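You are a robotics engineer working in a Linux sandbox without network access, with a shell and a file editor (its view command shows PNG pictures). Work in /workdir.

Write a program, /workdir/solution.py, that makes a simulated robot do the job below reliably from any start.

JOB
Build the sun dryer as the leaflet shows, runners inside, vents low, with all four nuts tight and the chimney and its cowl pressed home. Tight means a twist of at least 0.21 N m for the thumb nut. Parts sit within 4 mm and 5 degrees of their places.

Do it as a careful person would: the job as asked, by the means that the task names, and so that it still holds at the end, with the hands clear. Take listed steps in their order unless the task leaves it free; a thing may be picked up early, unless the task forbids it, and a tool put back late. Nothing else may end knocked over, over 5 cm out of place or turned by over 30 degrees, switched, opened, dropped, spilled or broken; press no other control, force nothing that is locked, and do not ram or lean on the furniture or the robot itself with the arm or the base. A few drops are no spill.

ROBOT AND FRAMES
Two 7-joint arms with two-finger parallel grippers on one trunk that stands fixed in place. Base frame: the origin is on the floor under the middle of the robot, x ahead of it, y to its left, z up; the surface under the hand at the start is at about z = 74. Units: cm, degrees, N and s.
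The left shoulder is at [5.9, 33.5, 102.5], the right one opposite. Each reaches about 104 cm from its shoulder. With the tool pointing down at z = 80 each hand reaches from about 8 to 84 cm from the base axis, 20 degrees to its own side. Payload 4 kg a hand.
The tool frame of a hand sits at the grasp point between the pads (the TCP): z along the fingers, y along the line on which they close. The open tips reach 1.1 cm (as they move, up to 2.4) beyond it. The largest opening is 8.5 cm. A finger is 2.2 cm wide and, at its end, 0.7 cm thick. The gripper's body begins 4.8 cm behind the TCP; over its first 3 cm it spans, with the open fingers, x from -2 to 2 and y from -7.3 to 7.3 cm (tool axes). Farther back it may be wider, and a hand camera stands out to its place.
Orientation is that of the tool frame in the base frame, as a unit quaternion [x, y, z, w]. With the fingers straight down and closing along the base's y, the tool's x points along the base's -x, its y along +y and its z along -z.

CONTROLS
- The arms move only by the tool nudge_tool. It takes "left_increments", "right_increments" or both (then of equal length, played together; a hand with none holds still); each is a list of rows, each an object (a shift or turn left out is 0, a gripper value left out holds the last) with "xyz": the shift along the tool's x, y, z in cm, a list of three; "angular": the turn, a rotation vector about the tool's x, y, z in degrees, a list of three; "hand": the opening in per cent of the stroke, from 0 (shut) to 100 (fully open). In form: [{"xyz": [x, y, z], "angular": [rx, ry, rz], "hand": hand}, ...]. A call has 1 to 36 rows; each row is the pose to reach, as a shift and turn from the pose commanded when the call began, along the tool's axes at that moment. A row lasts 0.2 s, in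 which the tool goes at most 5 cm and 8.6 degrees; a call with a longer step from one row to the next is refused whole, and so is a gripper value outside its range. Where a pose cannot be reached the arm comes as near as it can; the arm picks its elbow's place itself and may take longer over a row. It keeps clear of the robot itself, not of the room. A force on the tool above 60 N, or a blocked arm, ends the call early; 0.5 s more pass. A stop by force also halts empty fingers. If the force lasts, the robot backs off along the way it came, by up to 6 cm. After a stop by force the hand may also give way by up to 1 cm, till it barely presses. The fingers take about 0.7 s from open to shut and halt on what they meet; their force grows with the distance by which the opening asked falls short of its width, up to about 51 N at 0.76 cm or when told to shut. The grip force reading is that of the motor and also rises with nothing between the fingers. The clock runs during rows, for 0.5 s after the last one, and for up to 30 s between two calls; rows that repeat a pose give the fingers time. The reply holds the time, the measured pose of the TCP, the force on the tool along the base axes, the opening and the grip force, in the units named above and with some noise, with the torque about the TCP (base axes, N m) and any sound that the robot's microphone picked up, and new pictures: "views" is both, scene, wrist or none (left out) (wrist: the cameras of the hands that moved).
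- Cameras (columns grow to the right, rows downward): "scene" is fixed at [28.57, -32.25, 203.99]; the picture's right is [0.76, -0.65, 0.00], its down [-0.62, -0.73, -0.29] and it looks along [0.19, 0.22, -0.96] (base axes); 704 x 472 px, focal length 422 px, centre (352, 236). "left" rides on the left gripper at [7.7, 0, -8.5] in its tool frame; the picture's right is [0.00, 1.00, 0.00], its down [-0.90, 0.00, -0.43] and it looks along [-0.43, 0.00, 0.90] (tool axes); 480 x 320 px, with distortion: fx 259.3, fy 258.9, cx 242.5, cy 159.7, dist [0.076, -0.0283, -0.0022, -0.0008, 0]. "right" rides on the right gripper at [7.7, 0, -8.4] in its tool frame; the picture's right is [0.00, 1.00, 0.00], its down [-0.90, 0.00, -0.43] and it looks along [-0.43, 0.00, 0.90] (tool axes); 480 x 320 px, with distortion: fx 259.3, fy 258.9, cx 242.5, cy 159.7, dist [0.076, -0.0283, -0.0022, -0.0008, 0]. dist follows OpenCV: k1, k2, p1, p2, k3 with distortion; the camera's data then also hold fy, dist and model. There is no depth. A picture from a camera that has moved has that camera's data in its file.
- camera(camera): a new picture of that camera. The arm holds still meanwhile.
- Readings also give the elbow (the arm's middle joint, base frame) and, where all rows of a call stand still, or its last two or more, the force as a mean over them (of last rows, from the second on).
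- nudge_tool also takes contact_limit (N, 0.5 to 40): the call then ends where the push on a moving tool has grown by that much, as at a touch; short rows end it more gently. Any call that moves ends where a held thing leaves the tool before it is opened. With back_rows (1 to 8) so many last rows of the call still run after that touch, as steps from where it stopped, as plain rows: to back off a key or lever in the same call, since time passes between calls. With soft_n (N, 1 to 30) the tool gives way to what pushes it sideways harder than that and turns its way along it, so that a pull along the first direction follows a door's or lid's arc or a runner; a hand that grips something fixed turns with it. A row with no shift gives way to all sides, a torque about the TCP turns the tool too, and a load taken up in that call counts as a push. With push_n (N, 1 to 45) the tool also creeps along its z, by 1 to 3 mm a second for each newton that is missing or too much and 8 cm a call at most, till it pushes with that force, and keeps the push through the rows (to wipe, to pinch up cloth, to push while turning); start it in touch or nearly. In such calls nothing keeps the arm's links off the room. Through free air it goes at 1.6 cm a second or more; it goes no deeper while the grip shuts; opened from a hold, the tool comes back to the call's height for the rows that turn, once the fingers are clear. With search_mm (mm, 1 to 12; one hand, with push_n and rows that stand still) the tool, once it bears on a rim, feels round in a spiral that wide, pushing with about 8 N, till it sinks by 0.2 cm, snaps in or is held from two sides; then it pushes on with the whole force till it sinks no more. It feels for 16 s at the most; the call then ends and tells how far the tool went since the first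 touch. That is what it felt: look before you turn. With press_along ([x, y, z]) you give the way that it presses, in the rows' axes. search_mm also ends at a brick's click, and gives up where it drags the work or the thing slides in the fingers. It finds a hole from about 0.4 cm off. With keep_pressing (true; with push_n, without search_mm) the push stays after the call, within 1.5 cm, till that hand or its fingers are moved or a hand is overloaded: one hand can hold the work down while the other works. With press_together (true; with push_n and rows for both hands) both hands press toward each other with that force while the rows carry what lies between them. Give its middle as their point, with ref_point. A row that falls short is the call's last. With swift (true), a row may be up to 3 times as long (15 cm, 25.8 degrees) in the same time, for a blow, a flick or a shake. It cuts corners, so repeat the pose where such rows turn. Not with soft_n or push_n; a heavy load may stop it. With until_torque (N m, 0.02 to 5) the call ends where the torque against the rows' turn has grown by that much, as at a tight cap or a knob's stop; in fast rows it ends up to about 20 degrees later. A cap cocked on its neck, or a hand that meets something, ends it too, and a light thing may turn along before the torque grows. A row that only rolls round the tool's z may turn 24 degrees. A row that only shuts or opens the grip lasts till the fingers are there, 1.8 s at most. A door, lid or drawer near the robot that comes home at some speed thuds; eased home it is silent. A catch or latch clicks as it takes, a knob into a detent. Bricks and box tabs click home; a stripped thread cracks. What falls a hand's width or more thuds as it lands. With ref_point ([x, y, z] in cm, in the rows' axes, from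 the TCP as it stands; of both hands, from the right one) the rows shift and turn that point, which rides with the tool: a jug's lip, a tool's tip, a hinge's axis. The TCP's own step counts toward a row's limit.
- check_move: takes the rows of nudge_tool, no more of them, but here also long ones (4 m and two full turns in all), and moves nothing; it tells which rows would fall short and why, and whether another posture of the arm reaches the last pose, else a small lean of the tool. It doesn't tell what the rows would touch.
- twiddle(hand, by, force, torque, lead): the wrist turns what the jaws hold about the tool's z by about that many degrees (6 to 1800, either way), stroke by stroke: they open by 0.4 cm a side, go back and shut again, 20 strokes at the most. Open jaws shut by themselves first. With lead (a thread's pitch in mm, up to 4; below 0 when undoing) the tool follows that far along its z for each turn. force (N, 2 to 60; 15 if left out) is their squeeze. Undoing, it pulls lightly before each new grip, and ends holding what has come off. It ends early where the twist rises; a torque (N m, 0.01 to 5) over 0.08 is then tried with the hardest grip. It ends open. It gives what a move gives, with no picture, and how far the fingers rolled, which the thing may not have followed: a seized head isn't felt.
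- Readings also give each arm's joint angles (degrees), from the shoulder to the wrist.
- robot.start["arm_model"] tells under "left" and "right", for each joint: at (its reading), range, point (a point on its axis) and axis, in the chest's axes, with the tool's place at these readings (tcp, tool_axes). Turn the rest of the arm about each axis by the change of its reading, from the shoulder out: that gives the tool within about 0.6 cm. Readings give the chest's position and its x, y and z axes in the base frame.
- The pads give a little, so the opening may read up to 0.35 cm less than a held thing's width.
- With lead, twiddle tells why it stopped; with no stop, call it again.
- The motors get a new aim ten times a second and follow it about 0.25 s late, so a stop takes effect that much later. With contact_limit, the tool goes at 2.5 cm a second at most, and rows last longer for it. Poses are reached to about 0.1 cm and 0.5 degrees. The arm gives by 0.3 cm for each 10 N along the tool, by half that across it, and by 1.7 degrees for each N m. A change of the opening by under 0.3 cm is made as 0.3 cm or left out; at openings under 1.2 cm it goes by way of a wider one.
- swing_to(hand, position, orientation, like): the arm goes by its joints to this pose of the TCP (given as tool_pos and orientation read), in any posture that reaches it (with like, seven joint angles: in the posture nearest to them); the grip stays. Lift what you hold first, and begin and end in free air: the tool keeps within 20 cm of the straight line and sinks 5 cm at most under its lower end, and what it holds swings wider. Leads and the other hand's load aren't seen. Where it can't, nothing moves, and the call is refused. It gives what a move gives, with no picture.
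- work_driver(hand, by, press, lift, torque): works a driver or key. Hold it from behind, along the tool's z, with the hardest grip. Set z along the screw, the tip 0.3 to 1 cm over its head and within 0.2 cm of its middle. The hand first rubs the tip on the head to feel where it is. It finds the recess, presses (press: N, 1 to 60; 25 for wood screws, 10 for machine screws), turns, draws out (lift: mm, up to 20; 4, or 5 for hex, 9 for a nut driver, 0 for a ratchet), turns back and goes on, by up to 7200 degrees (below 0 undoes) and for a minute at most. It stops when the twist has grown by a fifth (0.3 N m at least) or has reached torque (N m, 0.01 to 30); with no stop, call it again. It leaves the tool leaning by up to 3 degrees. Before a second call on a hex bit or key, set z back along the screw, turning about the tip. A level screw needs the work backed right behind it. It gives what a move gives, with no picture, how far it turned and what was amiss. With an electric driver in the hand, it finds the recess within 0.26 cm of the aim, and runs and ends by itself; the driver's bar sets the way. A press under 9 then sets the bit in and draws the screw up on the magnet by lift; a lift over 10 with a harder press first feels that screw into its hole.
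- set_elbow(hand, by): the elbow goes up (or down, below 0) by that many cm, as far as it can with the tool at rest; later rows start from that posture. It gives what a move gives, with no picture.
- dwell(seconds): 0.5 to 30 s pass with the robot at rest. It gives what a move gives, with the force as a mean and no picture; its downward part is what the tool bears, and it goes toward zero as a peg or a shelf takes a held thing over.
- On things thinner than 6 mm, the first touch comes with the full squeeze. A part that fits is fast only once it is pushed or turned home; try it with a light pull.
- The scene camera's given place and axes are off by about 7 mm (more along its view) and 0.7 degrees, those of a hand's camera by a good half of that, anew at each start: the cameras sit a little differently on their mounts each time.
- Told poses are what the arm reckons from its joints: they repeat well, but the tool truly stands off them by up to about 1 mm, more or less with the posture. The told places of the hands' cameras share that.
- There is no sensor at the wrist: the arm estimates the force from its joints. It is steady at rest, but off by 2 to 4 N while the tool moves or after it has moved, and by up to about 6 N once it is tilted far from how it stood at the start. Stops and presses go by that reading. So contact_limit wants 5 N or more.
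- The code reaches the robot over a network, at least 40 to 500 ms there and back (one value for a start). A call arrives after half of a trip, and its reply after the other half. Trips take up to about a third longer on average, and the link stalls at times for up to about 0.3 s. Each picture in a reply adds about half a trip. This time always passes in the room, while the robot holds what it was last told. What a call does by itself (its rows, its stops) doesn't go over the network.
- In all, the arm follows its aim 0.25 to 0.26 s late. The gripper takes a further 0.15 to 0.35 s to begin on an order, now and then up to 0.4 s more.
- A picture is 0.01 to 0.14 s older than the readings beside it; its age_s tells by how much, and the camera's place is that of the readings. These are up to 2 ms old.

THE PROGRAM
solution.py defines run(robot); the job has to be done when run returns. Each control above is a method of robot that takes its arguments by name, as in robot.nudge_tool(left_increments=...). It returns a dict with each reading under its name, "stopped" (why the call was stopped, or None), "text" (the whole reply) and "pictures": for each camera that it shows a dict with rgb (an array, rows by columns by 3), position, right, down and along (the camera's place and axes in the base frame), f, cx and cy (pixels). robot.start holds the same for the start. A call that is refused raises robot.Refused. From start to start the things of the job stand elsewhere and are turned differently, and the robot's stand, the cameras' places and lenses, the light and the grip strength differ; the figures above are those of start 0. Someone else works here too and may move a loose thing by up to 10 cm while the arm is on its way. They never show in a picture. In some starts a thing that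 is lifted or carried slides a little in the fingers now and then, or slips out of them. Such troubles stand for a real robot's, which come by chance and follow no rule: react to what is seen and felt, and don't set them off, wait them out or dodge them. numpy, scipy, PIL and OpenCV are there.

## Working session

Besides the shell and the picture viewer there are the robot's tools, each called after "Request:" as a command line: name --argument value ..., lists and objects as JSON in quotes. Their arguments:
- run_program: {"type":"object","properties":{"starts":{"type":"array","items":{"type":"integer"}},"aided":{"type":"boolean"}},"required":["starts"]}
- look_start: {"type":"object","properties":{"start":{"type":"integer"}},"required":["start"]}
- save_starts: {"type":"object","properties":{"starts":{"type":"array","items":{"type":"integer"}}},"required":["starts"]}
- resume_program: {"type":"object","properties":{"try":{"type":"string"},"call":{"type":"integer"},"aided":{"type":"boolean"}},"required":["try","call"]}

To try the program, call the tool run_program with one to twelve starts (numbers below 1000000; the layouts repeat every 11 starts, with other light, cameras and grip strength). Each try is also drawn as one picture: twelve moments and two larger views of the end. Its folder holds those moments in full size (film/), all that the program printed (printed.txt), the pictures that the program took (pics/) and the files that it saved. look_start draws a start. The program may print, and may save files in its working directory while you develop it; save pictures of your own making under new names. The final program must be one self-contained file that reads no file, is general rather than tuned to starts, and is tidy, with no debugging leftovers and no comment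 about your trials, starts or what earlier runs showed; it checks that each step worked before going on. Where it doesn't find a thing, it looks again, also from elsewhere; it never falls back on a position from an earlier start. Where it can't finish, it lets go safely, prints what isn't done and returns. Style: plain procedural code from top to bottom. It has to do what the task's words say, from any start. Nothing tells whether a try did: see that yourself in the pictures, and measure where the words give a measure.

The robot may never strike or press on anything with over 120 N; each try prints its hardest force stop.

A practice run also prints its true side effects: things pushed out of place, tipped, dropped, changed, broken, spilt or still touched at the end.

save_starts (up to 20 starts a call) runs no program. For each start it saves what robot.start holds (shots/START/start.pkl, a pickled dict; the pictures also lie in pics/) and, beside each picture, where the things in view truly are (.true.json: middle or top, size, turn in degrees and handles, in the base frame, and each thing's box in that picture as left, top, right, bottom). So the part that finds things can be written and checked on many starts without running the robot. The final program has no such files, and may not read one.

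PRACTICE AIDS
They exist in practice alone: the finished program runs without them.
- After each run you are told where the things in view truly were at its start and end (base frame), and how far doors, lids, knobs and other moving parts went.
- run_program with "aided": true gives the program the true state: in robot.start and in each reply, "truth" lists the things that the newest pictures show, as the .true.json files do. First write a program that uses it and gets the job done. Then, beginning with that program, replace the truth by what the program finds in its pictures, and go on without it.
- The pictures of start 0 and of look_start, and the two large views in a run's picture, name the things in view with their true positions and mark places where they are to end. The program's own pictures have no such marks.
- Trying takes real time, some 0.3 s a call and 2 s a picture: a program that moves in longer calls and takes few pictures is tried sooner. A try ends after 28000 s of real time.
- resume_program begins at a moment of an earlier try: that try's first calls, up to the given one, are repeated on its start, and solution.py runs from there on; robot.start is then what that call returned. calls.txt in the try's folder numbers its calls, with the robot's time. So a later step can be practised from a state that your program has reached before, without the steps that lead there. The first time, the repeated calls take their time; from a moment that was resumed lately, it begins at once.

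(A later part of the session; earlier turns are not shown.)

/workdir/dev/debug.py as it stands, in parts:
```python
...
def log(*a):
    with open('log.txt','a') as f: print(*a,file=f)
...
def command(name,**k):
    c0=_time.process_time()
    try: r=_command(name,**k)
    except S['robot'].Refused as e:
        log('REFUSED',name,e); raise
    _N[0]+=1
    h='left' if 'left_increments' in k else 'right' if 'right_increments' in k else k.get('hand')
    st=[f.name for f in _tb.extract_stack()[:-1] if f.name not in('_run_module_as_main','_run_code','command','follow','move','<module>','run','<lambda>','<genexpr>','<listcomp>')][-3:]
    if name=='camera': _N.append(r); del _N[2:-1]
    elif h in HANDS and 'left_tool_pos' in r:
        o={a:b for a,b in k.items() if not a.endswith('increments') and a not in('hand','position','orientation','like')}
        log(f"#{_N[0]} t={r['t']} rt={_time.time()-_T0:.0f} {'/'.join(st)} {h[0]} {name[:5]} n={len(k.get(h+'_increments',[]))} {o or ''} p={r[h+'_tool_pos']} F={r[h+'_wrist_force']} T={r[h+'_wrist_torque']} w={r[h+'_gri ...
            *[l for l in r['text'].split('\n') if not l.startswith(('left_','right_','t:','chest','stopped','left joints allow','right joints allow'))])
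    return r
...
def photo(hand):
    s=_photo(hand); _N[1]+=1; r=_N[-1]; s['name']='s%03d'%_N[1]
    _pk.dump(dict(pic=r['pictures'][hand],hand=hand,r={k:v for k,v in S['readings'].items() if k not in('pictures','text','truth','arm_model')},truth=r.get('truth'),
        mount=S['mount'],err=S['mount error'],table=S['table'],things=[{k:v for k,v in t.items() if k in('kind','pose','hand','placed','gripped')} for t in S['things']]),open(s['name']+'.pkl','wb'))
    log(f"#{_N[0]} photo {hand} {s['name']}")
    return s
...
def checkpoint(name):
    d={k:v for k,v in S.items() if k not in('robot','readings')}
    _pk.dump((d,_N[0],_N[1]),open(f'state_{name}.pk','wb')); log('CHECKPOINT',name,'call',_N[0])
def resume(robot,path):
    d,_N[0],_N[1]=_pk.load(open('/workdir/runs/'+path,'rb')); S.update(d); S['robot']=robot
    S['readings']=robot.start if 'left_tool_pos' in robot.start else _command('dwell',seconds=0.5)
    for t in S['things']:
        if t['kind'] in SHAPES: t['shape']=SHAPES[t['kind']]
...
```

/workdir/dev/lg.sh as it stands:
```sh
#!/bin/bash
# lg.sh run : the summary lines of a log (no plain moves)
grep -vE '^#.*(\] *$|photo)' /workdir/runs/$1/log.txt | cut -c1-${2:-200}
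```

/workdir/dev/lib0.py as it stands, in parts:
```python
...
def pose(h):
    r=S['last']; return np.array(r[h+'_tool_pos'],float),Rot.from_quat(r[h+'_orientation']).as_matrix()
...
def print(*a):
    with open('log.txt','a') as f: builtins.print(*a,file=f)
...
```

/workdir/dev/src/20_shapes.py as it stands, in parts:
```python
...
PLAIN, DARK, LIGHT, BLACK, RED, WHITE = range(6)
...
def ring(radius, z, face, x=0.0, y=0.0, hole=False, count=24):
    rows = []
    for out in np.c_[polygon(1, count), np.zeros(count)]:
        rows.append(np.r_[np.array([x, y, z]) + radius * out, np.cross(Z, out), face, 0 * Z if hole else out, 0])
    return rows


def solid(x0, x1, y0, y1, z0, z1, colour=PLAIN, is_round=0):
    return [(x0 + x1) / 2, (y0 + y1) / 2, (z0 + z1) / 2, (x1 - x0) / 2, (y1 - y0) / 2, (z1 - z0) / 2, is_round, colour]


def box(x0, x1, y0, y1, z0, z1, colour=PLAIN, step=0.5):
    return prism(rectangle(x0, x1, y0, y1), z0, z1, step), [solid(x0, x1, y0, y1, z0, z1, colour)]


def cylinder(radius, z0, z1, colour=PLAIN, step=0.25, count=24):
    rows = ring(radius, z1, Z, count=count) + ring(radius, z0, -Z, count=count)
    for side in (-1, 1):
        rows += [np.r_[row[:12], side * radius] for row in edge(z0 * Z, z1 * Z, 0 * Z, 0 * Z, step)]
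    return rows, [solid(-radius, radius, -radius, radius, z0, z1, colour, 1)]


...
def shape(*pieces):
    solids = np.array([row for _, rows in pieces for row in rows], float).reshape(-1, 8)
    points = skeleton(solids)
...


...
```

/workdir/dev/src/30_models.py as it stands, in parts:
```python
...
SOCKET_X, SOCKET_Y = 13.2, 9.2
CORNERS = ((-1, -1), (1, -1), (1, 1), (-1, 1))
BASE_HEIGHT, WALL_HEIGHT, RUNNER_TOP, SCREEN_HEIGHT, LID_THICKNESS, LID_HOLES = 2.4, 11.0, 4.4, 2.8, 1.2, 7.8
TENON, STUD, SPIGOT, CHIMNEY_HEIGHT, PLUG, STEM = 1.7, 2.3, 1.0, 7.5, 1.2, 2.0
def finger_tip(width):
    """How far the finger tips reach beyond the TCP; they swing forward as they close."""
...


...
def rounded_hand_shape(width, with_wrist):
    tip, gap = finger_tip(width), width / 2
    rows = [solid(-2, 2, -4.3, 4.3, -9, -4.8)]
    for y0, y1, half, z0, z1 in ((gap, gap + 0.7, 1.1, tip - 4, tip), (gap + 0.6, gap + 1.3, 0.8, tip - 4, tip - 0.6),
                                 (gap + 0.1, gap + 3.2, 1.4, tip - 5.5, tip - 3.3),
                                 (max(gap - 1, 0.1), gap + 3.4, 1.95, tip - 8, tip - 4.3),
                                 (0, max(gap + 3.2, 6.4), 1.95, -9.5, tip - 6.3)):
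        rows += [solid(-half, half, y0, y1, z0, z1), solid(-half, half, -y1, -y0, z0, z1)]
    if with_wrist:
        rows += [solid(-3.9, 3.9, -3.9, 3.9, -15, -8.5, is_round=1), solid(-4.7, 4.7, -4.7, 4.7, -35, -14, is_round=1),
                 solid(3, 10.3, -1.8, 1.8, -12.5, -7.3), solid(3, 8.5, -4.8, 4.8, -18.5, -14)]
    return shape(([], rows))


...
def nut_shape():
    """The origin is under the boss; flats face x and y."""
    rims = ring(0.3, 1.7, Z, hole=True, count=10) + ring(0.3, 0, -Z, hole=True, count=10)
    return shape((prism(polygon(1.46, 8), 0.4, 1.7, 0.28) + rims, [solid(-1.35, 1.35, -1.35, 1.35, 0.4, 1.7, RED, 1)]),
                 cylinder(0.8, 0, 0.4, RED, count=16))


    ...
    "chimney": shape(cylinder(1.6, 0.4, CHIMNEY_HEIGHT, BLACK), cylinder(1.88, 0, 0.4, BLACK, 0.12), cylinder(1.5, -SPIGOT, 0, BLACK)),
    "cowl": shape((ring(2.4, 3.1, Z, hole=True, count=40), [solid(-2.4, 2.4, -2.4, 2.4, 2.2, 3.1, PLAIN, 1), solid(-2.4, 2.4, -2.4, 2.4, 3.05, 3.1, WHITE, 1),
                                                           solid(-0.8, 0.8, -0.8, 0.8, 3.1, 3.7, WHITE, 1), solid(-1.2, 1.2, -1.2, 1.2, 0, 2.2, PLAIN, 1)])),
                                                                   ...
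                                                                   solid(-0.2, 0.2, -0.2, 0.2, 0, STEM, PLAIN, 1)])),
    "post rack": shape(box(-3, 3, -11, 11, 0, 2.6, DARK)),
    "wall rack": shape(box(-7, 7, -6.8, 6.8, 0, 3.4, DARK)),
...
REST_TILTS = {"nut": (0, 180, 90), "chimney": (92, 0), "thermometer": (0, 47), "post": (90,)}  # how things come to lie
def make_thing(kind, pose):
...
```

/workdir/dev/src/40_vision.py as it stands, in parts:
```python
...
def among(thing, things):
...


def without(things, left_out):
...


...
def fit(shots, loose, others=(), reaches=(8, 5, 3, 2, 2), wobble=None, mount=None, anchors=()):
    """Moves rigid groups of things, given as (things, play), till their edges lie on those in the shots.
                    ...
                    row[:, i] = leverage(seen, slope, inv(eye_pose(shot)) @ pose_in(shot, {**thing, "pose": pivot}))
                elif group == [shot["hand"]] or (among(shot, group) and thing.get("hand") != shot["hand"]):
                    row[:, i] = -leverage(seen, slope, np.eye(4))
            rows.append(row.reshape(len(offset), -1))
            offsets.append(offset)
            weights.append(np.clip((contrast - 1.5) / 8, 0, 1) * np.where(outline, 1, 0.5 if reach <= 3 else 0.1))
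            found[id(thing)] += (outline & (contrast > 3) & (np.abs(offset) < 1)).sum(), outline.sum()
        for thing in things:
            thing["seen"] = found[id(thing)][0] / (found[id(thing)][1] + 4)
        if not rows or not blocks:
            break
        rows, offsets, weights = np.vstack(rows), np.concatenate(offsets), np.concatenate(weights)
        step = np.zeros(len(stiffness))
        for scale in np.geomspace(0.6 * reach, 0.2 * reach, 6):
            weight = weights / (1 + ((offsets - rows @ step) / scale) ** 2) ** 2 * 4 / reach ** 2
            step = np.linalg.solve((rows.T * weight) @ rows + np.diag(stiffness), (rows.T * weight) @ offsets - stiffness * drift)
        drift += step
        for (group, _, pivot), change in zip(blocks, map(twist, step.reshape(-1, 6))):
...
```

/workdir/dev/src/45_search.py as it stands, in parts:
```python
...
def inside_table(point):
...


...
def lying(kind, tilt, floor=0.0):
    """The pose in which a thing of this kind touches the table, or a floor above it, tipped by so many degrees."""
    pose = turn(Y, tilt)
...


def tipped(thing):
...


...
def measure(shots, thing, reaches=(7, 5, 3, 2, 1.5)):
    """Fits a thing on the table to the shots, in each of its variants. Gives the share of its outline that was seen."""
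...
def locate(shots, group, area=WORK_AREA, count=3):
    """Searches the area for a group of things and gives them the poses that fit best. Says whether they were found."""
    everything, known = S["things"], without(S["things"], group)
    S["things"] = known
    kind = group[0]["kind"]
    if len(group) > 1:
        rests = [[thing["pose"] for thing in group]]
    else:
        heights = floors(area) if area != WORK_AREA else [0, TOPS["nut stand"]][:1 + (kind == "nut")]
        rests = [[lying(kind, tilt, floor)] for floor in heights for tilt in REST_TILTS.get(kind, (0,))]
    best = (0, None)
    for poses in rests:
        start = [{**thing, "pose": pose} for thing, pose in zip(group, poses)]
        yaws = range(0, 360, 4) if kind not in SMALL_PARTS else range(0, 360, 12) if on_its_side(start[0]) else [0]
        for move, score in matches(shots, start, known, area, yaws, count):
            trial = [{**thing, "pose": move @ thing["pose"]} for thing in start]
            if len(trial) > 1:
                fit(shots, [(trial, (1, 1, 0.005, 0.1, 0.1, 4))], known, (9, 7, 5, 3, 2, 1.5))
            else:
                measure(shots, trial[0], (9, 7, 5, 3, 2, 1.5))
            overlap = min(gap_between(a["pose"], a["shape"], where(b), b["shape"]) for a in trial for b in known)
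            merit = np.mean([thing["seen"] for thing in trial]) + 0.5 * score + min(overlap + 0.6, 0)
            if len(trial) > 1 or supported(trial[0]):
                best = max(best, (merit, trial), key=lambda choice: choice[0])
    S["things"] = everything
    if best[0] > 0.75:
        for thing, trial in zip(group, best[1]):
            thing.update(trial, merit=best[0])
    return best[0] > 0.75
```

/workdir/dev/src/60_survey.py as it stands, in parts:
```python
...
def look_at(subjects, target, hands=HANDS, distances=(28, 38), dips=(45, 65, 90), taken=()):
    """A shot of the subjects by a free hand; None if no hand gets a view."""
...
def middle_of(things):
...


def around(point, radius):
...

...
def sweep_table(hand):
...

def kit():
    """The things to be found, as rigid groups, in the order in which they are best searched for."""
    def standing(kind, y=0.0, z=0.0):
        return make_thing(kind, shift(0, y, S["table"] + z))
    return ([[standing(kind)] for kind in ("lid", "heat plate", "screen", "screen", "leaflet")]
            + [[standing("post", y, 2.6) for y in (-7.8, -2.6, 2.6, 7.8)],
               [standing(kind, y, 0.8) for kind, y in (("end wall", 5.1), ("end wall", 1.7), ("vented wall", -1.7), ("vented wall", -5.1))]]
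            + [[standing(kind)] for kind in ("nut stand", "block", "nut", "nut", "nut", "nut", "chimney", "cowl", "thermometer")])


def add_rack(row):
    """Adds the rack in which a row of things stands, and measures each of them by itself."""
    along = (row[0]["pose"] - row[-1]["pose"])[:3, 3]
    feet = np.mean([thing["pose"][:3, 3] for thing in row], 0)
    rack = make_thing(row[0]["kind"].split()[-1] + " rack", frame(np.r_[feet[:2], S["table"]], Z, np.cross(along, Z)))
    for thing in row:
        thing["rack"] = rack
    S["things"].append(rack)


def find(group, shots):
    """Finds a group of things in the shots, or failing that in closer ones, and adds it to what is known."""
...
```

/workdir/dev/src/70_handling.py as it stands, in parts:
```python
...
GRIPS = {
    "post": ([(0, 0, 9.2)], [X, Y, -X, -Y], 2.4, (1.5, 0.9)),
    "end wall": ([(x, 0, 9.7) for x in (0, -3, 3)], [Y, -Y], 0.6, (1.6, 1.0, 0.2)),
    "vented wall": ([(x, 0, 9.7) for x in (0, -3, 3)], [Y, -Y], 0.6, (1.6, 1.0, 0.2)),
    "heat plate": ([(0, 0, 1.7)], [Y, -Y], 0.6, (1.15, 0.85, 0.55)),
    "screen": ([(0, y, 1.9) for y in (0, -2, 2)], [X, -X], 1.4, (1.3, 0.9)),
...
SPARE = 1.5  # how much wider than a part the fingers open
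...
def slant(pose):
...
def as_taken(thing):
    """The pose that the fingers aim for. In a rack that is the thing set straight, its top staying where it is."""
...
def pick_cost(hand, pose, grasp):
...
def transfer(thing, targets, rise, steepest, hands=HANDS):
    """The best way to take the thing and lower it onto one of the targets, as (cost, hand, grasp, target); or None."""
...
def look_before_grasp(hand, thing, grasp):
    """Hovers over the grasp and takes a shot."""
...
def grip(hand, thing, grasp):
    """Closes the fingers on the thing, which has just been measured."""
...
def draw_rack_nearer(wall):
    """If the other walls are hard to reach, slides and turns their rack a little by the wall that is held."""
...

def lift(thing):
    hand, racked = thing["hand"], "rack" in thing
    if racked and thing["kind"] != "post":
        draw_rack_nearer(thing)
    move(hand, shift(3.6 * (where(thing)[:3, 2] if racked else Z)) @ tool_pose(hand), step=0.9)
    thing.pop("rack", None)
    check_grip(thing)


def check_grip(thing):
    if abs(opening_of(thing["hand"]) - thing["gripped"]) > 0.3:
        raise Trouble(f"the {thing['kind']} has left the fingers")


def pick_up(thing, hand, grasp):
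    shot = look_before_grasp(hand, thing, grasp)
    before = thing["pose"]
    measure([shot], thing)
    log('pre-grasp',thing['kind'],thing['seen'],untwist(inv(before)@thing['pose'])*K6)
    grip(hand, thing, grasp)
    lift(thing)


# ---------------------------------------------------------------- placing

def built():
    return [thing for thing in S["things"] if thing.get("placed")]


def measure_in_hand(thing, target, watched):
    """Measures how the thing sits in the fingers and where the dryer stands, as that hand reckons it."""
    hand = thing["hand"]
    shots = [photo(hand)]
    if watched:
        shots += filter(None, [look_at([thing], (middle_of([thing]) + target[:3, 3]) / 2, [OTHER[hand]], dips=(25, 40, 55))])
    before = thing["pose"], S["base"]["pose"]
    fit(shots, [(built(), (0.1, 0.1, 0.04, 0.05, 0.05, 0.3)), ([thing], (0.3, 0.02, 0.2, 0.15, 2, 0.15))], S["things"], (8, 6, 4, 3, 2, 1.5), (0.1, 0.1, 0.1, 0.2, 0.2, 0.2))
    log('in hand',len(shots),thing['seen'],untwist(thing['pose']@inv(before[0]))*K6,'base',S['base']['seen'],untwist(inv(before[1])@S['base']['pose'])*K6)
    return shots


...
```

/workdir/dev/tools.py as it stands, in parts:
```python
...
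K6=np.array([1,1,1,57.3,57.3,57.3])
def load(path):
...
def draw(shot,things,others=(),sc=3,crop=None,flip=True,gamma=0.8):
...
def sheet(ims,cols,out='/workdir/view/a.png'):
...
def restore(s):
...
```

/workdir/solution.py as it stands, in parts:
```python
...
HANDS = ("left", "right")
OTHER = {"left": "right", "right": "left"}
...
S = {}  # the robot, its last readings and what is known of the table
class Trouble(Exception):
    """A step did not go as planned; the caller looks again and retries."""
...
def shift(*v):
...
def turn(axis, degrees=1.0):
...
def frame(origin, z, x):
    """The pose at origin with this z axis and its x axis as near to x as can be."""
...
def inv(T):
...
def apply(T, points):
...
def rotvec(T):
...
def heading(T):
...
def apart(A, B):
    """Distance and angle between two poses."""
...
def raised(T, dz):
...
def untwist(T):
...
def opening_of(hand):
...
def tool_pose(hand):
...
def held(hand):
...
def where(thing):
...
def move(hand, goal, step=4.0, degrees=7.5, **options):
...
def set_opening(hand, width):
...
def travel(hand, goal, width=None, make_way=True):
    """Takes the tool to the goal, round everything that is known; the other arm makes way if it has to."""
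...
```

View /workdir/view/a.png

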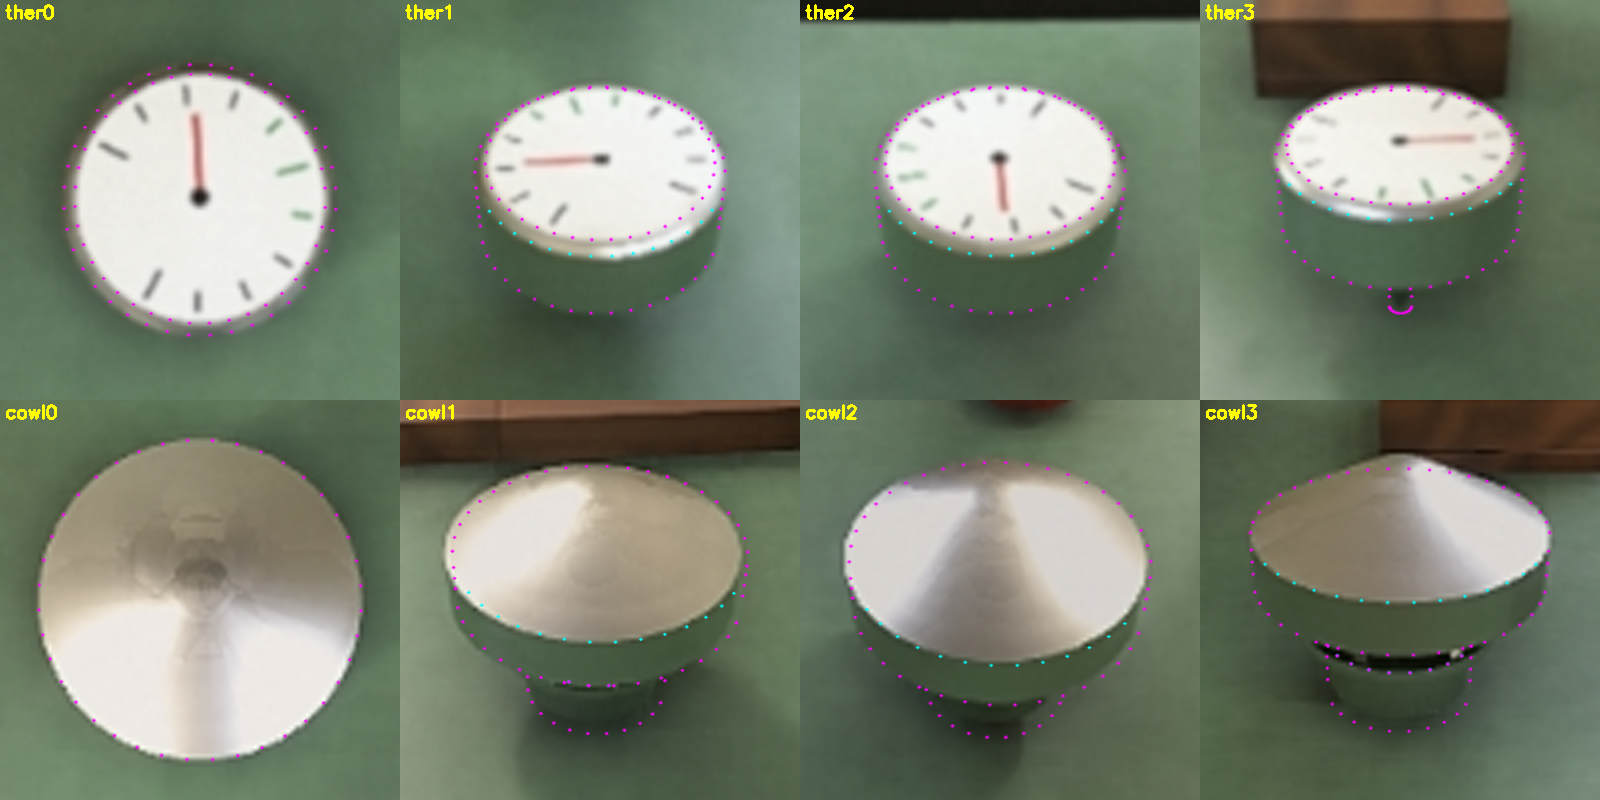

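```bash
cd /workdir; python3 - <<'E'
p='dev/src/30_models.py'; s=open(p).read()
a=s.index('    "cowl": shape('); b=s.index('    "post rack"')
s=s[:a]+'''    "cowl": shape((ring(2.4, 3.15, Z, hole=True, count=40), [disc(2.4, 2.25, 3.1), disc(2.4, 3.1, 3.15, WHITE), disc(1.2, 3.15, 3.7, WHITE),
                                                            disc(0.3, 3.7, 4.3, WHITE), disc(1.6, PLUG, 2.25), disc(1.3, 0, PLUG)])),
    "thermometer": shape((ring(1.82, 3.45, Z, hole=True, count=40), [disc(2, STEM, 3.3), disc(1.82, 3.3, 3.45, WHITE)]),
                         cylinder(0.2, 0, STEM, step=0.4, count=4)),
'''+s[b:]
open(p,'w').write(s)
p='dev/src/20_shapes.py'; s=open(p).read()
s=s.replace('''def box(''','''def disc(radius, z0, z1, colour=PLAIN):
    return solid(-radius, radius, -radius, radius, z0, z1, colour, 1)


def box(''').replace("return rows, [solid(-radius, radius, -radius, radius, z0, z1, colour, 1)]","return rows, [disc(radius, z0, z1, colour)]")
open(p,'w').write(s)
p='dev/src/30_models.py'; s=open(p).read()
s=s.replace("solid(-3.9, 3.9, -3.9, 3.9, -15, -8.5, is_round=1), solid(-4.7, 4.7, -4.7, 4.7, -35, -14, is_round=1),\n                 solid(3,","disc(3.9, -15, -8.5), disc(4.7, -35, -14), solid(3,").replace("[solid(-1.35, 1.35, -1.35, 1.35, 0.4, 1.7, RED, 1)]","[disc(1.35, 0.4, 1.7, RED)]")
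open(p,'w').write(s)

p='dev/src/40_vision.py'; s=open(p).read()
s=s.replace('''            thing["seen"] = found[id(thing)][0] / (found[id(thing)][1] + 4)
''','''            thing.update(seen=found[id(thing)][0] / (found[id(thing)][1] + 4), shown=found[id(thing)][1])
''')
s=s.rstrip()+'''


def share_seen(things):
    return np.average([thing["seen"] for thing in things], weights=[thing["shown"] + 0.1 for thing in things])


'''
open(p,'w').write(s)

p='dev/src/45_search.py'; s=open(p).read()
s=s.replace('''                fit(shots, [(trial, (1, 1, 0.005, 0.1, 0.1, 4))], known, (9, 7, 5, 3, 2, 1.5))
''','''                fit(shots, [(trial, (1, 1, 0.005, 0.1, 0.1, 4))], known, (9, 7, 5, 3, 2, 1.5))
                if not trial[0].get("placed"):
                    fit(shots, [([thing], (0.1, 0.1, 0.005, 2, 2, 0.5)) for thing in trial], known, (4, 3, 2, 1.5))
''').replace('''merit = np.mean([thing["seen"] for thing in trial]) + 0.5''','''merit = share_seen(trial) + 0.5''')
open(p,'w').write(s)

p='dev/src/60_survey.py'; s=open(p).read()
a=s.index('def kit():'); b=s.index('def add_rack')
s=s[:a]+'''def standing(kind, y=0.0, z=0.0, lean=0.0):
    return make_thing(kind, shift(0, y, S["table"] + z) @ turn(X, lean))


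def kit():
    """The things to be found, as rigid groups, in the order in which they are best searched for."""
    posts = [standing("post", y, 2.6) for y in (-7.8, -2.6, 2.6, 7.8)]
    walls = [standing("end wall", y, 0.8, -3) for y in (5.1, 1.7)] + [standing("vented wall", y, 0.8) for y in (-1.7, -5.1)]
    return ([[standing(kind)] for kind in ("lid", "heat plate", "screen", "screen", "leaflet")] + [posts, walls]
            + [[standing(kind)] for kind in ("nut stand", "block", "nut", "nut", "nut", "nut", "chimney", "cowl", "thermometer")])


'''+s[b:]
s=s.rstrip()+'''


def search_near(group, shots=()):
    """Looks for things that are not where they were taken to be, round about there. Forgets them if they are not found."""
    shots, middle = list(shots), middle_of(group)
    racks = [(thing["rack"], inv(thing["pose"]) @ thing["rack"]["pose"]) for thing in group[:1] if "rack" in thing]
    for distances in ((26, 34), (34, 42), (44,)):
        shots += filter(None, [look_at(group, middle, distances=distances, dips=(50, 65, 85), taken=shots)])
        if len(shots) > 1 and locate(shots, group, around(middle, 14)):
            for rack, seat in racks:
                rack["pose"] = frame((group[0]["pose"] @ seat)[:3, 3] * [1, 1, 0] + S["table"] * Z, Z, (group[0]["pose"] @ seat)[:3, 0])
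            return True
    return False


def search_table(kind):
    """Looks all over the table for a part of this kind, with one hand after the other, then closely round the dryer."""
    shots, group = [], [standing(kind)]
    for hand in HANDS:
        if not held(hand):
            shots += sweep_table(hand)
            if shots and find(group, shots):
                return True
    group = [make_thing(kind, raised(S["base"]["pose"], WALL_HEIGHT))]
    if search_near(group, shots):
        S["things"] += group
    return among(group[0], S["things"])


'''
s=s.replace(" Forgets them if they are not found."," Says whether they were found.")
open(p,'w').write(s)

p='dev/src/70_handling.py'; s=open(p).read()
s=s[:s.index('def lift(thing):')]+'''def lift(thing):
    racked = "rack" in thing
    if racked and thing["kind"] != "post":
        draw_rack_nearer(thing)
    thing["taken from"] = where(thing), thing.pop("rack", None)
    move(thing["hand"], shift(3.6 * (where(thing)[:3, 2] if racked else Z)) @ tool_pose(thing["hand"]), step=0.9)
    check_grip(thing)


def still_held(thing):
    return abs(opening_of(thing["hand"]) - thing["gripped"]) < 0.3


def check_grip(thing):
    if not still_held(thing):
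        raise Trouble(f"the {thing['kind']} has left the fingers")


def find_again(thing, shots=()):
    """Finds a loose thing anew, with its rack if it stands in one; forgets it if it is nowhere near."""
    row = [other for other in S["things"] if "rack" in thing and other.get("rack") is thing["rack"]]
    if not (row and search_near(row, shots)):
        thing.pop("rack", None)
        if not search_near([thing], shots):
            S["things"] = without(S["things"], [thing])


def pick_up(thing, hand, grasp):
    """Measures the thing from close by and, if it is where it was taken to be, grips and lifts it."""
    shots, expected = [look_before_grasp(hand, thing, grasp)], thing["pose"]
    measure(shots, thing)
    log('pre-grasp',thing['kind'],thing['seen'],thing['shown'],untwist(inv(expected)@thing['pose'])*K6)
    if thing["seen"] < 0.65:
        thing["pose"] = expected
        shots += filter(None, [look_at([thing], middle_of([thing]), [hand], (22, 30), (45, 60), shots)])
        measure(shots, thing)
        log('second look',thing['seen'],thing['shown'],untwist(inv(expected)@thing['pose'])*K6)
        if thing["seen"] < 0.6:
            thing["pose"] = expected
            find_again(thing, shots)
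            raise Trouble(f"the {thing['kind']} was not where it had been")
        look_before_grasp(hand, thing, grasp)
    if pick_cost(hand, as_taken(thing), grasp) == np.inf or apart(thing["pose"], expected)[1] > 45:
        raise Trouble(f"the {thing['kind']} has to be taken in another way")
    grip(hand, thing, grasp)
    lift(thing)


def free_spots():
    """Spots on the table with room all round, those near the middle of the hands' common reach first."""
    spots = np.array([(x, y, S["table"] + 0.5) for x in range(32, 66, 3) for y in range(-50, 36, 3)])
    room = np.min([distances(apply(inv(where(thing)), spots), thing["shape"]["bounds"]) for thing in S["things"]], 0)
    spots = [spot for spot, gap in zip(spots, room) if gap > 7 and inside_table(spot) > 6]
    return sorted(spots, key=lambda spot: np.linalg.norm(spot[:2] - (45, 0)))


def relay(thing, targets, rise, steepest):
    """Stands a part on a free spot from where it can be taken to one of the targets, or lays it halfway there."""
    kind = thing["kind"]
    for tilt, spot in itertools.product((0, 90) if kind == "nut" else (0,), free_spots()[:60:4]):
        rests = [shift(spot * [1, 1, 0]) @ turn(Z, yaw) @ lying(kind, tilt) for yaw in range(0, 360, 45)]
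        if tilt == 0 and (tipped(thing) > 112 or not transfer({**thing, "pose": rests[0]}, targets, rise, steepest)):
            continue
        way = transfer(thing, rests, 3, 56)
        if way:
            _, hand, grasp, rest = way
            log('RELAY',kind,hand,spot,tilt,slant(as_taken(thing)@grasp),slant(rest@grasp))
            pick_up(thing, hand, grasp)
            travel(hand, raised(rest @ inv(thing["pose"]), 2))
            check_grip(thing)
            set_down(thing)
            return
    raise Trouble(f"there is no way to take the {kind} to its place")


def set_down(thing):
    """Lowers the thing till it rests on something and lets it go."""
    lowest = apply(where(thing), thing["shape"]["points"])[:, 2].min()
    move(thing["hand"], raised(tool_pose(thing["hand"]), S["table"] - lowest - 0.1), step=0.3, contact_limit=6)
    let_go(thing)


def let_go(thing):
    hand = thing["hand"]
    thing.update(pose=where(thing), hand=None)
    set_opening(hand, GRIPS[thing["kind"]][2] + SPARE)
    move(hand, shift(-2 * tool_pose(hand)[:3, 2] + 3 * Z) @ tool_pose(hand), step=1.5)


'''
open(p,'w').write(s)
E
cat > dev/src/75_placing.py <<'E'
# ---------------------------------------------------------------- placing

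HOVER = 3.0  # how far over its entry a part is held to be measured
IN_FINGERS = (0.3, 0.02, 0.3, 0.15, 2, 0.15)
DRYER = (0.1, 0.1, 0.04, 0.05, 0.05, 0.3)
NUT_TORQUE, THREAD_PITCH, PRESS_FORCE = 0.33, 1.0, 45


def built():
    return [thing for thing in S["things"] if thing.get("placed")]


def follow_slide(shots, thing):
    """Finds how the thing sits in the fingers, even if it has slid or turned in them."""
    pads = shift(0, 0, finger_tip(thing["gripped"]) - 1)
    others = without(S["things"], [thing])
    trials = []
    for x, z, pitch in itertools.product((0, -0.7, 0.7), (0, 0.7), (0, -5, 5, -11, 11)):
        trials.append({**thing, "pose": shift(x, 0, z) @ pads @ turn(Y, pitch) @ inv(pads) @ thing["pose"]})
        fit(shots, [([trials[-1]], IN_FINGERS)], others, (10, 7, 4, 3, 2, 1.5))
        if trials[0]["seen"] > 0.75:
            break
    thing.update(max(trials, key=lambda trial: trial["seen"] + 0.08 * (trial is trials[0])))


def measure_in_hand(thing, host, target):
    """Measures how the thing sits in the fingers and where the dryer stands, as that hand reckons it."""
    hand = thing["hand"]
    shots = [photo(hand)]
    if thing["kind"] != "nut":
        shots += filter(None, [look_at([thing, host], (middle_of([thing]) + target[:3, 3]) / 2, [OTHER[hand]], dips=(25, 40, 55))])
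    check_grip(thing)
    before = thing["pose"], host["pose"]
    follow_slide(shots, thing)
    loose = [(built(), DRYER), ([thing], IN_FINGERS)] + [([host], (0.05, 0.05, 0.03, 0.3, 0.3, 0.2))] * (host is not S["base"])
    fit(shots, loose, S["things"], (8, 6, 4, 3, 2, 1.5), (0.1, 0.1, 0.1, 0.2, 0.2, 0.2))
    log('in hand',len(shots),'%.2f'%thing['seen'],thing['shown'],untwist(thing['pose']@inv(before[0]))*K6,'host %.2f all %.2f'%(host['seen'],share_seen(built())),untwist(inv(before[1])@host['pose'])*K6)
    if share_seen(built()) < 0.4:
        search_near(built(), shots)
        raise Trouble("the dryer was not where it had been")


def height_over(thing, target):
    return (where(thing) - target)[2, 3]


def press(hand, force, rows=2, **options):
    down = tool_pose(hand)[:3, :3].T @ -Z
    return command("nudge_tool", **{hand + "_increments": [{}] * rows}, push_n=force, press_along=down.tolist(), **options)


def lower(thing, target, entry, seat):
    """Lowers the thing into its place, till it is at most seat above it; it feels for the way in if it catches."""
    hand = thing["hand"]
    goal = target @ inv(thing["pose"])
    caught = move(hand, raised(goal, entry + 0.5), step=0.5, contact_limit=9)
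    caught = caught or move(hand, raised(goal, max(entry - 0.7, 0.1)), step=0.2, contact_limit=7)
    caught = caught or move(hand, raised(goal, -0.1), step=0.5, contact_limit=9)
    check_grip(thing)
    log('lowered',caught,untwist(inv(target)@where(thing))*K6)
    if height_over(thing, target) > seat:
        press(hand, 14, search_mm=3)
        log('searched',untwist(inv(target)@where(thing))*K6)
    if height_over(thing, target) > seat:
        move(hand, raised(tool_pose(hand), entry + HOVER - height_over(thing, target)), step=1.0)
        raise Trouble(f"the {thing['kind']} did not go in")


def confirm(thing, target, hand):
    """Checks in a picture or two that the thing, let go, sits in its place; it then counts as built in."""
    shots = [photo(hand)]
    for _ in range(2):
        thing["pose"] = target @ turn(Z, heading(inv(target) @ thing["pose"]))
        fit(shots, [([thing], (0.2, 0.2, 0.2, 1, 1, 2))], S["things"], (6, 4, 3, 2, 1.5))
        log('placed %.2f'%thing['seen'],thing['shown'],untwist(inv(target)@where(thing))*K6)
        if thing["seen"] > 0.5 and np.abs(thing["pose"] - target)[:3, 3].max() < 0.35 and tipped(thing) < 3:
            thing.update(placed=True, pose=frame(np.r_[thing["pose"][:2, 3], target[2, 3]], Z, thing["pose"][:3, 0]))
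            return
        shots += filter(None, [look_at([thing], middle_of([thing]), [hand], (22, 30), (45, 60), shots)])
    raise Trouble(f"the {thing['kind']} does not sit right")


E
cat > dev/src/80_steps.py <<'E'
# ---------------------------------------------------------------- the job

def corner_places(z):
    return [shift(SOCKET_X * x, SOCKET_Y * y, z) @ turn(Z, 90 * i) for i, (x, y) in enumerate(CORNERS)]


# The leaflet's steps: the part, what takes it, its places on that, and how far it goes in.
STEPS = (
    ("post", "base", corner_places(0), TENON),
    ("end wall", "base", [shift(SOCKET_X * x, 0, 0) @ turn(Z, 90 * x) for x in (1, -1)], WALL_HEIGHT),
    ("vented wall", "base", [shift(0, SOCKET_Y * y, 0) for y in (1, -1)], WALL_HEIGHT),
    ("heat plate", "base", [np.eye(4)], WALL_HEIGHT),
    ("screen", "base", [shift(0, 0, RUNNER_TOP)], WALL_HEIGHT - RUNNER_TOP),
    ("screen", "base", [shift(0, 0, RUNNER_TOP + SCREEN_HEIGHT)], WALL_HEIGHT - RUNNER_TOP - SCREEN_HEIGHT),
    ("lid", "base", [shift(0, 0, WALL_HEIGHT)], STUD),
    ("nut", "base", corner_places(WALL_HEIGHT + LID_THICKNESS), STUD - LID_THICKNESS),
    ("chimney", "lid", [shift(LID_HOLES, 0, LID_THICKNESS)], SPIGOT),
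    ("thermometer", "lid", [shift(-LID_HOLES, 0, LID_THICKNESS - STEM)], STEM),
    ("cowl", "chimney", [shift(0, 0, CHIMNEY_HEIGHT - PLUG)], PLUG),
)
REPEATS = {"post": 360, "end wall": 360, "vented wall": 180, "heat plate": 180, "screen": 180, "lid": 360}  # the rest are round
STEEPEST = {"nut": 3, "chimney": 22, "cowl": 22, "thermometer": 32}  # how far the hand may lean as it puts these in
TRIES = 7


def loose(kind):
    return [thing for thing in S["things"] if thing["kind"] == kind and not thing.get("placed")]


def fetch(kind, host, spins, rise):
    """Gets a part of this kind into a hand, in such a way that it can go to one of these places on the host."""
    targets, steepest = [host["pose"] @ spin for spin in spins], STEEPEST.get(kind, 55)
    for _ in range(4):
        if not loose(kind) and not search_table(kind):
            raise Trouble(f"no {kind} is to be found")
        parts = loose(kind)[:1 if "wall" in kind else None]
        ways = [(way, part) for part in parts if (way := transfer(part, targets, rise, steepest))]
        if ways:
            (_, hand, grasp, target), thing = min(ways, key=lambda choice: choice[0][0])
            log('PLAN',kind,hand,'%.1f slant %.0f %.0f'%(_,slant(as_taken(thing)@grasp),slant(target@grasp)))
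            thing["bound for"] = inv(host["pose"]) @ target
            pick_up(thing, hand, grasp)
            return thing
        relay(min(parts, key=tipped), targets, rise, steepest)
    raise Trouble(f"the {kind} cannot be taken to its place")


def install(kind, host, places, entry):
    """Puts a part of this kind into one of the places, and gives that place's number."""
    spins = [place @ turn(Z, yaw) for place in places for yaw in range(0, 360, REPEATS.get(kind, 45))]
    thing = next((part for part in loose(kind) if part.get("hand")), None) or fetch(kind, host, spins, entry + HOVER)
    hand, place = thing["hand"], thing["bound for"]
    travel(hand, raised(host["pose"] @ place @ inv(thing["pose"]), entry + HOVER))
    measure_in_hand(thing, host, host["pose"] @ place)
    target = host["pose"] @ place
    if kind == "nut":
        screw_on(thing, target, entry)
    elif kind in ("chimney", "cowl"):
        press_home(thing, target, entry)
    else:
        lower(thing, target, entry, 0.25)
        let_go(thing)
    confirm(thing, target, hand)
    return int(np.argmin([apart(other, place)[0] for other in places]))


def take_stock():
    """After a trouble: notes where a thing that has left the fingers should be, and looks for it there."""
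    for hand in HANDS:
        thing = held(hand)
        if thing and not still_held(thing):
            pose, (old_pose, rack) = where(thing), thing["taken from"]
            thing.update(hand=None, pose=old_pose, **({"rack": rack} if rack else {}))
            if np.linalg.norm((pose - old_pose)[:2, 3]) > 2:
                thing.pop("rack", None)
                thing["pose"] = shift(*pose[:2, 3], 0) @ turn(Z, heading(pose)) @ lying(thing["kind"], REST_TILTS.get(thing["kind"], (0,))[0])
                find_again(thing)


def persist(action, *arguments):
    """Tries a step till it works. Gives None if it never does."""
    for _ in range(TRIES):
        try:
            take_stock()
            return action(*arguments)
        except Trouble as trouble:
            print(f"{trouble}; trying again")
            log('TROUBLE',trouble)
    return None


def build(steps):
    """Does the steps in their order, as far as it can. Gives the parts that are not built in."""
    for number, (kind, host_kind, places, entry) in enumerate(steps):
        host, places = next(thing for thing in built() if thing["kind"] == host_kind), list(places)
        while places:
            done = persist(install, kind, host, places, entry)
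            if done is None:
                return [kind] * len(places) + [later[0] for later in steps[number + 1:] for _ in later[2]]
            places.pop(done)
        log('STEP DONE',kind); checkpoint(str(number+len(STEPS)-len(steps)+1))
    return []
E
cat > dev/m1.py <<'E'
def screw_on(thing,target,entry):
    checkpoint('nut'); raise SystemExit
def run(robot):
    resume(robot,'010_start1/state_plate.pk')
    S['things']=[t for t in S['things']]
    for t in built(): t['pose']=frame(t['pose'][:3,3],Z,t['pose'][:3,0])
    log(build(STEPS[4:]))
E
python3 - <<'E'
p='/workdir/dev/debug.py'; s=open(p).read()
s=s.replace('''    c0=_time.process_time()
''','''    want=None
    for h in HANDS:
        if h+'_increments' in k:
            row=k[h+'_increments'][-1]; want=tool_pose(h)@shift(row.get('xyz',[0,0,0]))@turn(row.get('angular',[0,0,0]))
''')
s=s.replace('''        log(f"#{_N[0]} t=''','''        e='' if want is None else 'e=%s'%np.r_[(tool_pose(h)-want)[:3,3],rotvec(tool_pose(h)@inv(want))].round(2).tolist()
        log(f"#{_N[0]} t=''').replace("p={r[h+'_tool_pos']} F=","p={r[h+'_tool_pos']} {e} F=")
open(p,'w').write(s)
E
cat > dev/build.sh <<'E'
#!/bin/bash
# build.sh [main.py] : sources (+ debug + a dev main); without a main the log lines are stripped
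cd /workdir
if [ -n "$1" ]; then cat dev/src/*.py dev/debug.py "$@" > solution.py; else cat dev/src/*.py | grep -vE '^\s*log\(' > solution.py; fi
python3 -c "compile(open('/workdir/solution.py').read(),'s','exec')"
E
echo "def log(*a): print(*a)" >> dev/tools.py
dev/build.sh dev/m1.py
```

```text
(no output)
```

Request:
resume_program --try "010_start1" --call 188 --aided true

```text
start 1: the program ran to its end; ended at 565 s after 70 calls; force stops 0; side effects: sun nut1 is still touched; picture: runs/011_start1/film.png
truly, at the start (base frame, cm): dryer base middle [51.4, -8.6, 75.2], turned -89.0 degrees; corner post middle [51.9, -29.0, 82.4], turned -90.0 degrees; corner post middle [57.1, -29.1, 82.4], turned -90.0 degrees; corner post middle [62.3, -29.1, 82.4], turned -90.0 degrees; corner post middle [67.5, -29.1, 82.4], turned -90.0 degrees; end wall middle [68.1, -8.4, 80.3], turned 90.0 degrees; vented wall middle [75.5, -8.4, 80.3], turned -90.0 degrees; end wall middle [71.5, -8.4, 80.3], turned 90.0 degrees; vented wall middle [78.9, -8.4, 80.3], turned -90.0 degrees; heat plate middle [65.3, 30.4, 75.4], turned -177.0 degrees; drying screen middle [38.5, -50.2, 75.4], turned -86.0 degrees; drying screen middle [63.9, -53.7, 75.4], turned 110.0 degrees; glazed lid middle [38.6, 35.1, 75.9], turned -86.0 degrees; thermometer middle [32.0, -10.5, 75.7], turned -163.0 degrees; thumb nut middle [24.9, 13.3, 74.8], turned -122.0 degrees; thumb nut middle [45.6, 14.2, 74.8], turned 140.0 degrees
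truly, at the end (base frame, cm): dryer base middle [51.4, -8.6, 75.2], turned -89.0 degrees; corner post middle [41.9, 4.4, 82.2], turned -89.0 degrees; corner post middle [42.4, -22.0, 82.2], turned 1.0 degrees; corner post middle [60.3, 4.8, 82.2], turned -179.0 degrees; end wall middle [51.1, 4.2, 81.9], turned -179.0 degrees; vented wall middle [60.6, -8.4, 81.9], turned -89.0 degrees; end wall middle [51.6, -21.4, 81.9], turned 2.0 degrees; vented wall middle [42.2, -8.8, 81.9], turned -89.0 degrees; heat plate middle [51.2, -8.5, 77.8], turned 91.0 degrees; drying screen middle [51.2, -8.7, 82.2], turned -88.0 degrees; drying screen middle [51.3, -8.7, 85.0], turned 92.0 degrees; glazed lid middle [51.3, -8.7, 89.3], turned -89.0 degrees; thermometer middle [32.0, -10.5, 75.7], turned -163.0 degrees; thumb nut middle [60.4, 4.7, 93.2], turned -156.0 degrees; thumb nut middle [45.6, 14.2, 74.8], turned 140.0 degrees; thumb nut middle [69.1, 7.8, 74.8], turned 10.0 degrees
the screen did not go in; trying again
```

```bash
cd /workdir; dev/lg.sh 011_start1 330; grep -E "lower " runs/011_start1/log.txt | sed 's/ rt=[0-9]*//; s/ T=.*\] w/ w/; s/q=\[[^]]*\]//' | cut -c1-200 | head -20
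```

```text
PLAN screen right 0.4 slant 0 0
pre-grasp screen 0.9881305637982196 333.0 [ 0.   -0.01 -0.    0.   -0.03  0.05]
in hand 2 0.91 322.0 [-0.03  0.02 -0.05  0.13  0.89  0.01] host 0.85 all 0.73 [0.01 0.09 0.   0.02 0.   0.07]
lowered None [ 0.04 -0.06  0.07 -0.33 -0.01  0.22]
placed 0.82 233.0 [ 0.01 -0.03 -0.09  0.11  0.04  0.2 ]
STEP DONE screen
CHECKPOINT 5 call 206
PLAN screen right 0.4 slant 0 0
pre-grasp screen 0.8898809523809523 332.0 [ 0.04  0.04 -0.    0.06  0.09  0.08]
in hand 2 0.92 341.0 [ 0.06  0.01  0.04  0.01 -0.01 -0.01] host 0.95 all 0.77 [ 0.01  0.23  0.01  0.02  0.01 -0.09]
#219 t=449.2 rt=258 persist/install/lower r nudge n=7 {'contact_limit': 9} p=[51.6, -8.63, 88.45] e=[0.05, 0.03, 1.98, -1.13, -1.37, -0.25] F=[-0.7, 0.8, 0.7] T=[-0.3, -0.17, -0.05] w=1.41 q=[25, 37, -6, 86, 6, 57, -32] stopped in row 6 (right hand): the force on the tool changed by as much as was asked; the commanded pose now l
lowered stopped in row 6 (right hand): the force on the tool changed by as much as was asked; the commanded pose now lies on the row's line, as far along as the tool got [ 0.03  0.12  1.88  1.34 -1.16 -0.25]
searched [-0.32  0.05  1.84  1.23 -1.16  0.44]
TROUBLE the screen did not go in
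in hand 2 0.93 331.0 [-0.33  0.03  0.12 -0.3   9.96  0.11] host 0.95 all 0.80 [ 0.03 -0.24 -0.02  0.03  0.    0.12]
lowered None [ 0.03 -0.03 -0.09 -0.18 -0.27  0.25]
placed 0.81 227.0 [-0.05  0.03 -0.06  0.18 -0.05  0.37]
STEP DONE screen
CHECKPOINT 6 call 231
PLAN lid left 0.9 slant 0 0
pre-grasp lid 0.9680589680589681 403.0 [-0.04  0.01  0.    0.01  0.06  0.18]
in hand 2 0.92 665.0 [-0.02 -0.02  0.01 -0.13 -0.02  0.01] host 0.28 all 0.74 [-0.01  0.04 -0.03  0.02  0.01 -0.19]
lowered None [-0.02 -0.05  0.01  0.03 -0.18 -0.25]
placed 0.91 239.0 [-0.02 -0.04 -0.01  0.    0.02 -0.35]
STEP DONE lid
CHECKPOINT 7 call 249
PLAN nut right 0.2 slant 0 0
pre-grasp nut 0.9130434782608695 42.0 [-0.1   0.03 -0.    0.01 -0.   -5.46]
in hand 1 0.85 22.0 [-0.09  0.    0.18 -0.01  0.46 -0.  ] host 0.86 all 0.83 [-0.05 -0.02  0.04  0.    0.04  0.18]
CHECKPOINT nut call 258
#201 t=414.8 persist/install/lower r nudge n=6 {'contact_limit': 9} p=[51.47, -8.68, 90.86] e=[0.03, -0.04, -0.03, 0.13, -0.22, -0.13] F=[-0.4, 0.4, -2.6] w=1.41  
#202 t=416.8 persist/install/lower r nudge n=6 {'contact_limit': 7} p=[51.48, -8.62, 89.71] e=[0.04, 0.02, 0.02, -0.33, 0.24, -0.24] F=[0.5, 0.8, -2.3] w=1.41  
#203 t=420.2 persist/install/lower r nudge n=13 {'contact_limit': 9} p=[51.48, -8.6, 83.86] e=[0.04, 0.04, 0.17, 0.02, -0.33, 0.22] F=[-0.8, 1.3, 2.0] w=1.41  
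#217 t=445.3 persist/install/lower r nudge n=5 {'contact_limit': 9} p=[51.55, -8.64, 90.76] e=[0.0, 0.02, -0.11, 0.11, 0.02, -0.02] F=[-0.1, 0.1, -3.7] w=1.41  
#218 t=447.3 persist/install/lower r nudge n=6 {'contact_limit': 7} p=[51.61, -8.63, 89.94] e=[0.06, 0.03, 0.27, -1.03, -0.57, -0.02] F=[-1.0, 1.3, 1.4] w=1.41  
#219 t=449.2 persist/install/lower r nudge n=7 {'contact_limit': 9} p=[51.6, -8.63, 88.45] e=[0.05, 0.03, 1.98, -1.13, -1.37, -0.25] F=[-0.7, 0.8, 0.7] w=1.41  stopped in row 6 (right hand): the force
#221 t=468.4 persist/install/lower r nudge n=5  p=[51.47, -8.32, 92.92] e=[-0.05, -0.04, -0.45, 0.33, 0.13, 0.92] F=[-0.3, 1.8, -1.9] w=1.41  
#226 t=475.8 persist/install/lower r nudge n=5 {'contact_limit': 9} p=[51.69, -8.61, 90.84] e=[0.04, 0.04, -0.07, 0.38, -0.04, -0.16] F=[-0.5, 1.7, -3.5] w=1.41  
#227 t=477.7 persist/install/lower r nudge n=6 {'contact_limit': 7} p=[51.65, -8.68, 89.72] e=[0.0, -0.03, 0.01, -0.19, -0.05, -0.11] F=[0.2, 0.4, -2.6] w=1.41  
#228 t=479.9 persist/install/lower r nudge n=7 {'contact_limit': 9} p=[51.63, -8.67, 86.52] e=[-0.02, -0.02, 0.01, -0.28, 0.18, 0.25] F=[-0.4, -0.5, -1.3] w=1.41  
#244 t=516.5 persist/install/lower l nudge n=6 {'contact_limit': 9} p=[51.38, -8.71, 94.08] e=[0.03, -0.04, 0.0, -0.02, 0.13, 0.24] F=[-0.4, 0.1, -1.4] w=1.6  
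#245 t=518.7 persist/install/lower l nudge n=7 {'contact_limit': 7} p=[51.36, -8.66, 92.83] e=[0.01, 0.01, -0.05, 0.06, 0.21, 0.24] F=[0.9, -0.7, -1.0] w=1.6  
#246 t=520.3 persist/install/lower l nudge n=4 {'contact_limit': 9} p=[51.3, -8.63, 91.29] e=[-0.05, 0.04, 0.11, -0.18, -0.03, -0.25] F=[-0.5, -0.5, 0.8] w=1.6  
```

```bash
cd /workdir; grep -E "photo" runs/011_start1/log.txt | tr '\n' ' '
cd dev; cat > t.py <<'E'
from tools import *
R='/workdir/runs/011_start1/'
def trial(a,b,use,draw_=False):
    shots=[load(R+a),load(R+b)]; restore(shots[1]); S['base']=S['things'][0]
    th=[t for t in S['things'] if t.get('hand')][0]; b0=S['base']['pose']; t0=th['pose']
    sh=[shots[i] for i in use]
    fit(sh,[(built(),DRYER),([th],IN_FINGERS)],S['things'],(8,6,4,3,2,1.5),(0.1,0.1,0.1,0.2,0.2,0.2))
    print(use,'base',b0[:3,3],'->',S['base']['pose'][:3,3],'thing',untwist(th['pose']@inv(t0))*K6,'wob',untwist(shots[1]['wobble'])*K6, 'rel',(where(th)-S['base']['pose'])[:3,3])
    if draw_: sheet([draw(s,built()+[th],S['things'],sc=2) for s in shots],2)
print({h:untwist(S['mount error'][h])*K6 for h in HANDS})
a,b=sys.argv[1:3]
for use in ([0],[1]): trial(a,b,use)
trial(a,b,[0,1],True)
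print({h:untwist(S['mount error'][h])*K6 for h in HANDS})
E
python3 t.py s058 s059
```

```text
#190 photo right s053 #197 photo right s054 #200 photo left s055 #206 photo right s056 #208 photo right s057 #214 photo right s058 #216 photo left s059 #223 photo right s060 #225 photo left s061 #231 photo right s062 #233 photo left s063 #240 photo left s064 #243 photo right s065 #249 photo left s066 #252 photo right s067 #258 photo right s068 {'left': array([0., 0., 0., 0., 0., 0.]), 'right': array([0., 0., 0., 0., 0., 0.])}
[0] base [51.375 -8.667 76.36 ] -> [51.617 -8.645 76.36 ] thing [ 0.059 -0.015 -0.129 -0.004  1.236  0.015] wob [0. 0. 0. 0. 0. 0.] rel [ 0.023  0.058 14.076]
[1] base [51.375 -8.667 76.36 ] -> [51.436 -8.698 76.39 ] thing [ 0.01   0.034  0.045 -0.056  0.022 -0.037] wob [0. 0. 0. 0. 0. 0.] rel [ 0.094  0.057 13.872]
[0, 1] base [51.375 -8.667 76.36 ] -> [51.6   -8.653 76.367] thing [ 0.061  0.     0.065  0.005 -0.08   0.024] wob [ 0.068 -0.002  0.088 -0.046  0.057 -0.031] rel [-0.025  0.05  13.875]
{'left': array([ 0.28 , -0.169, -0.439, -0.111,  0.403,  0.114]), 'right': array([ 0.118,  0.08 , -0.525, -0.001,  0.143,  0.063])}
```

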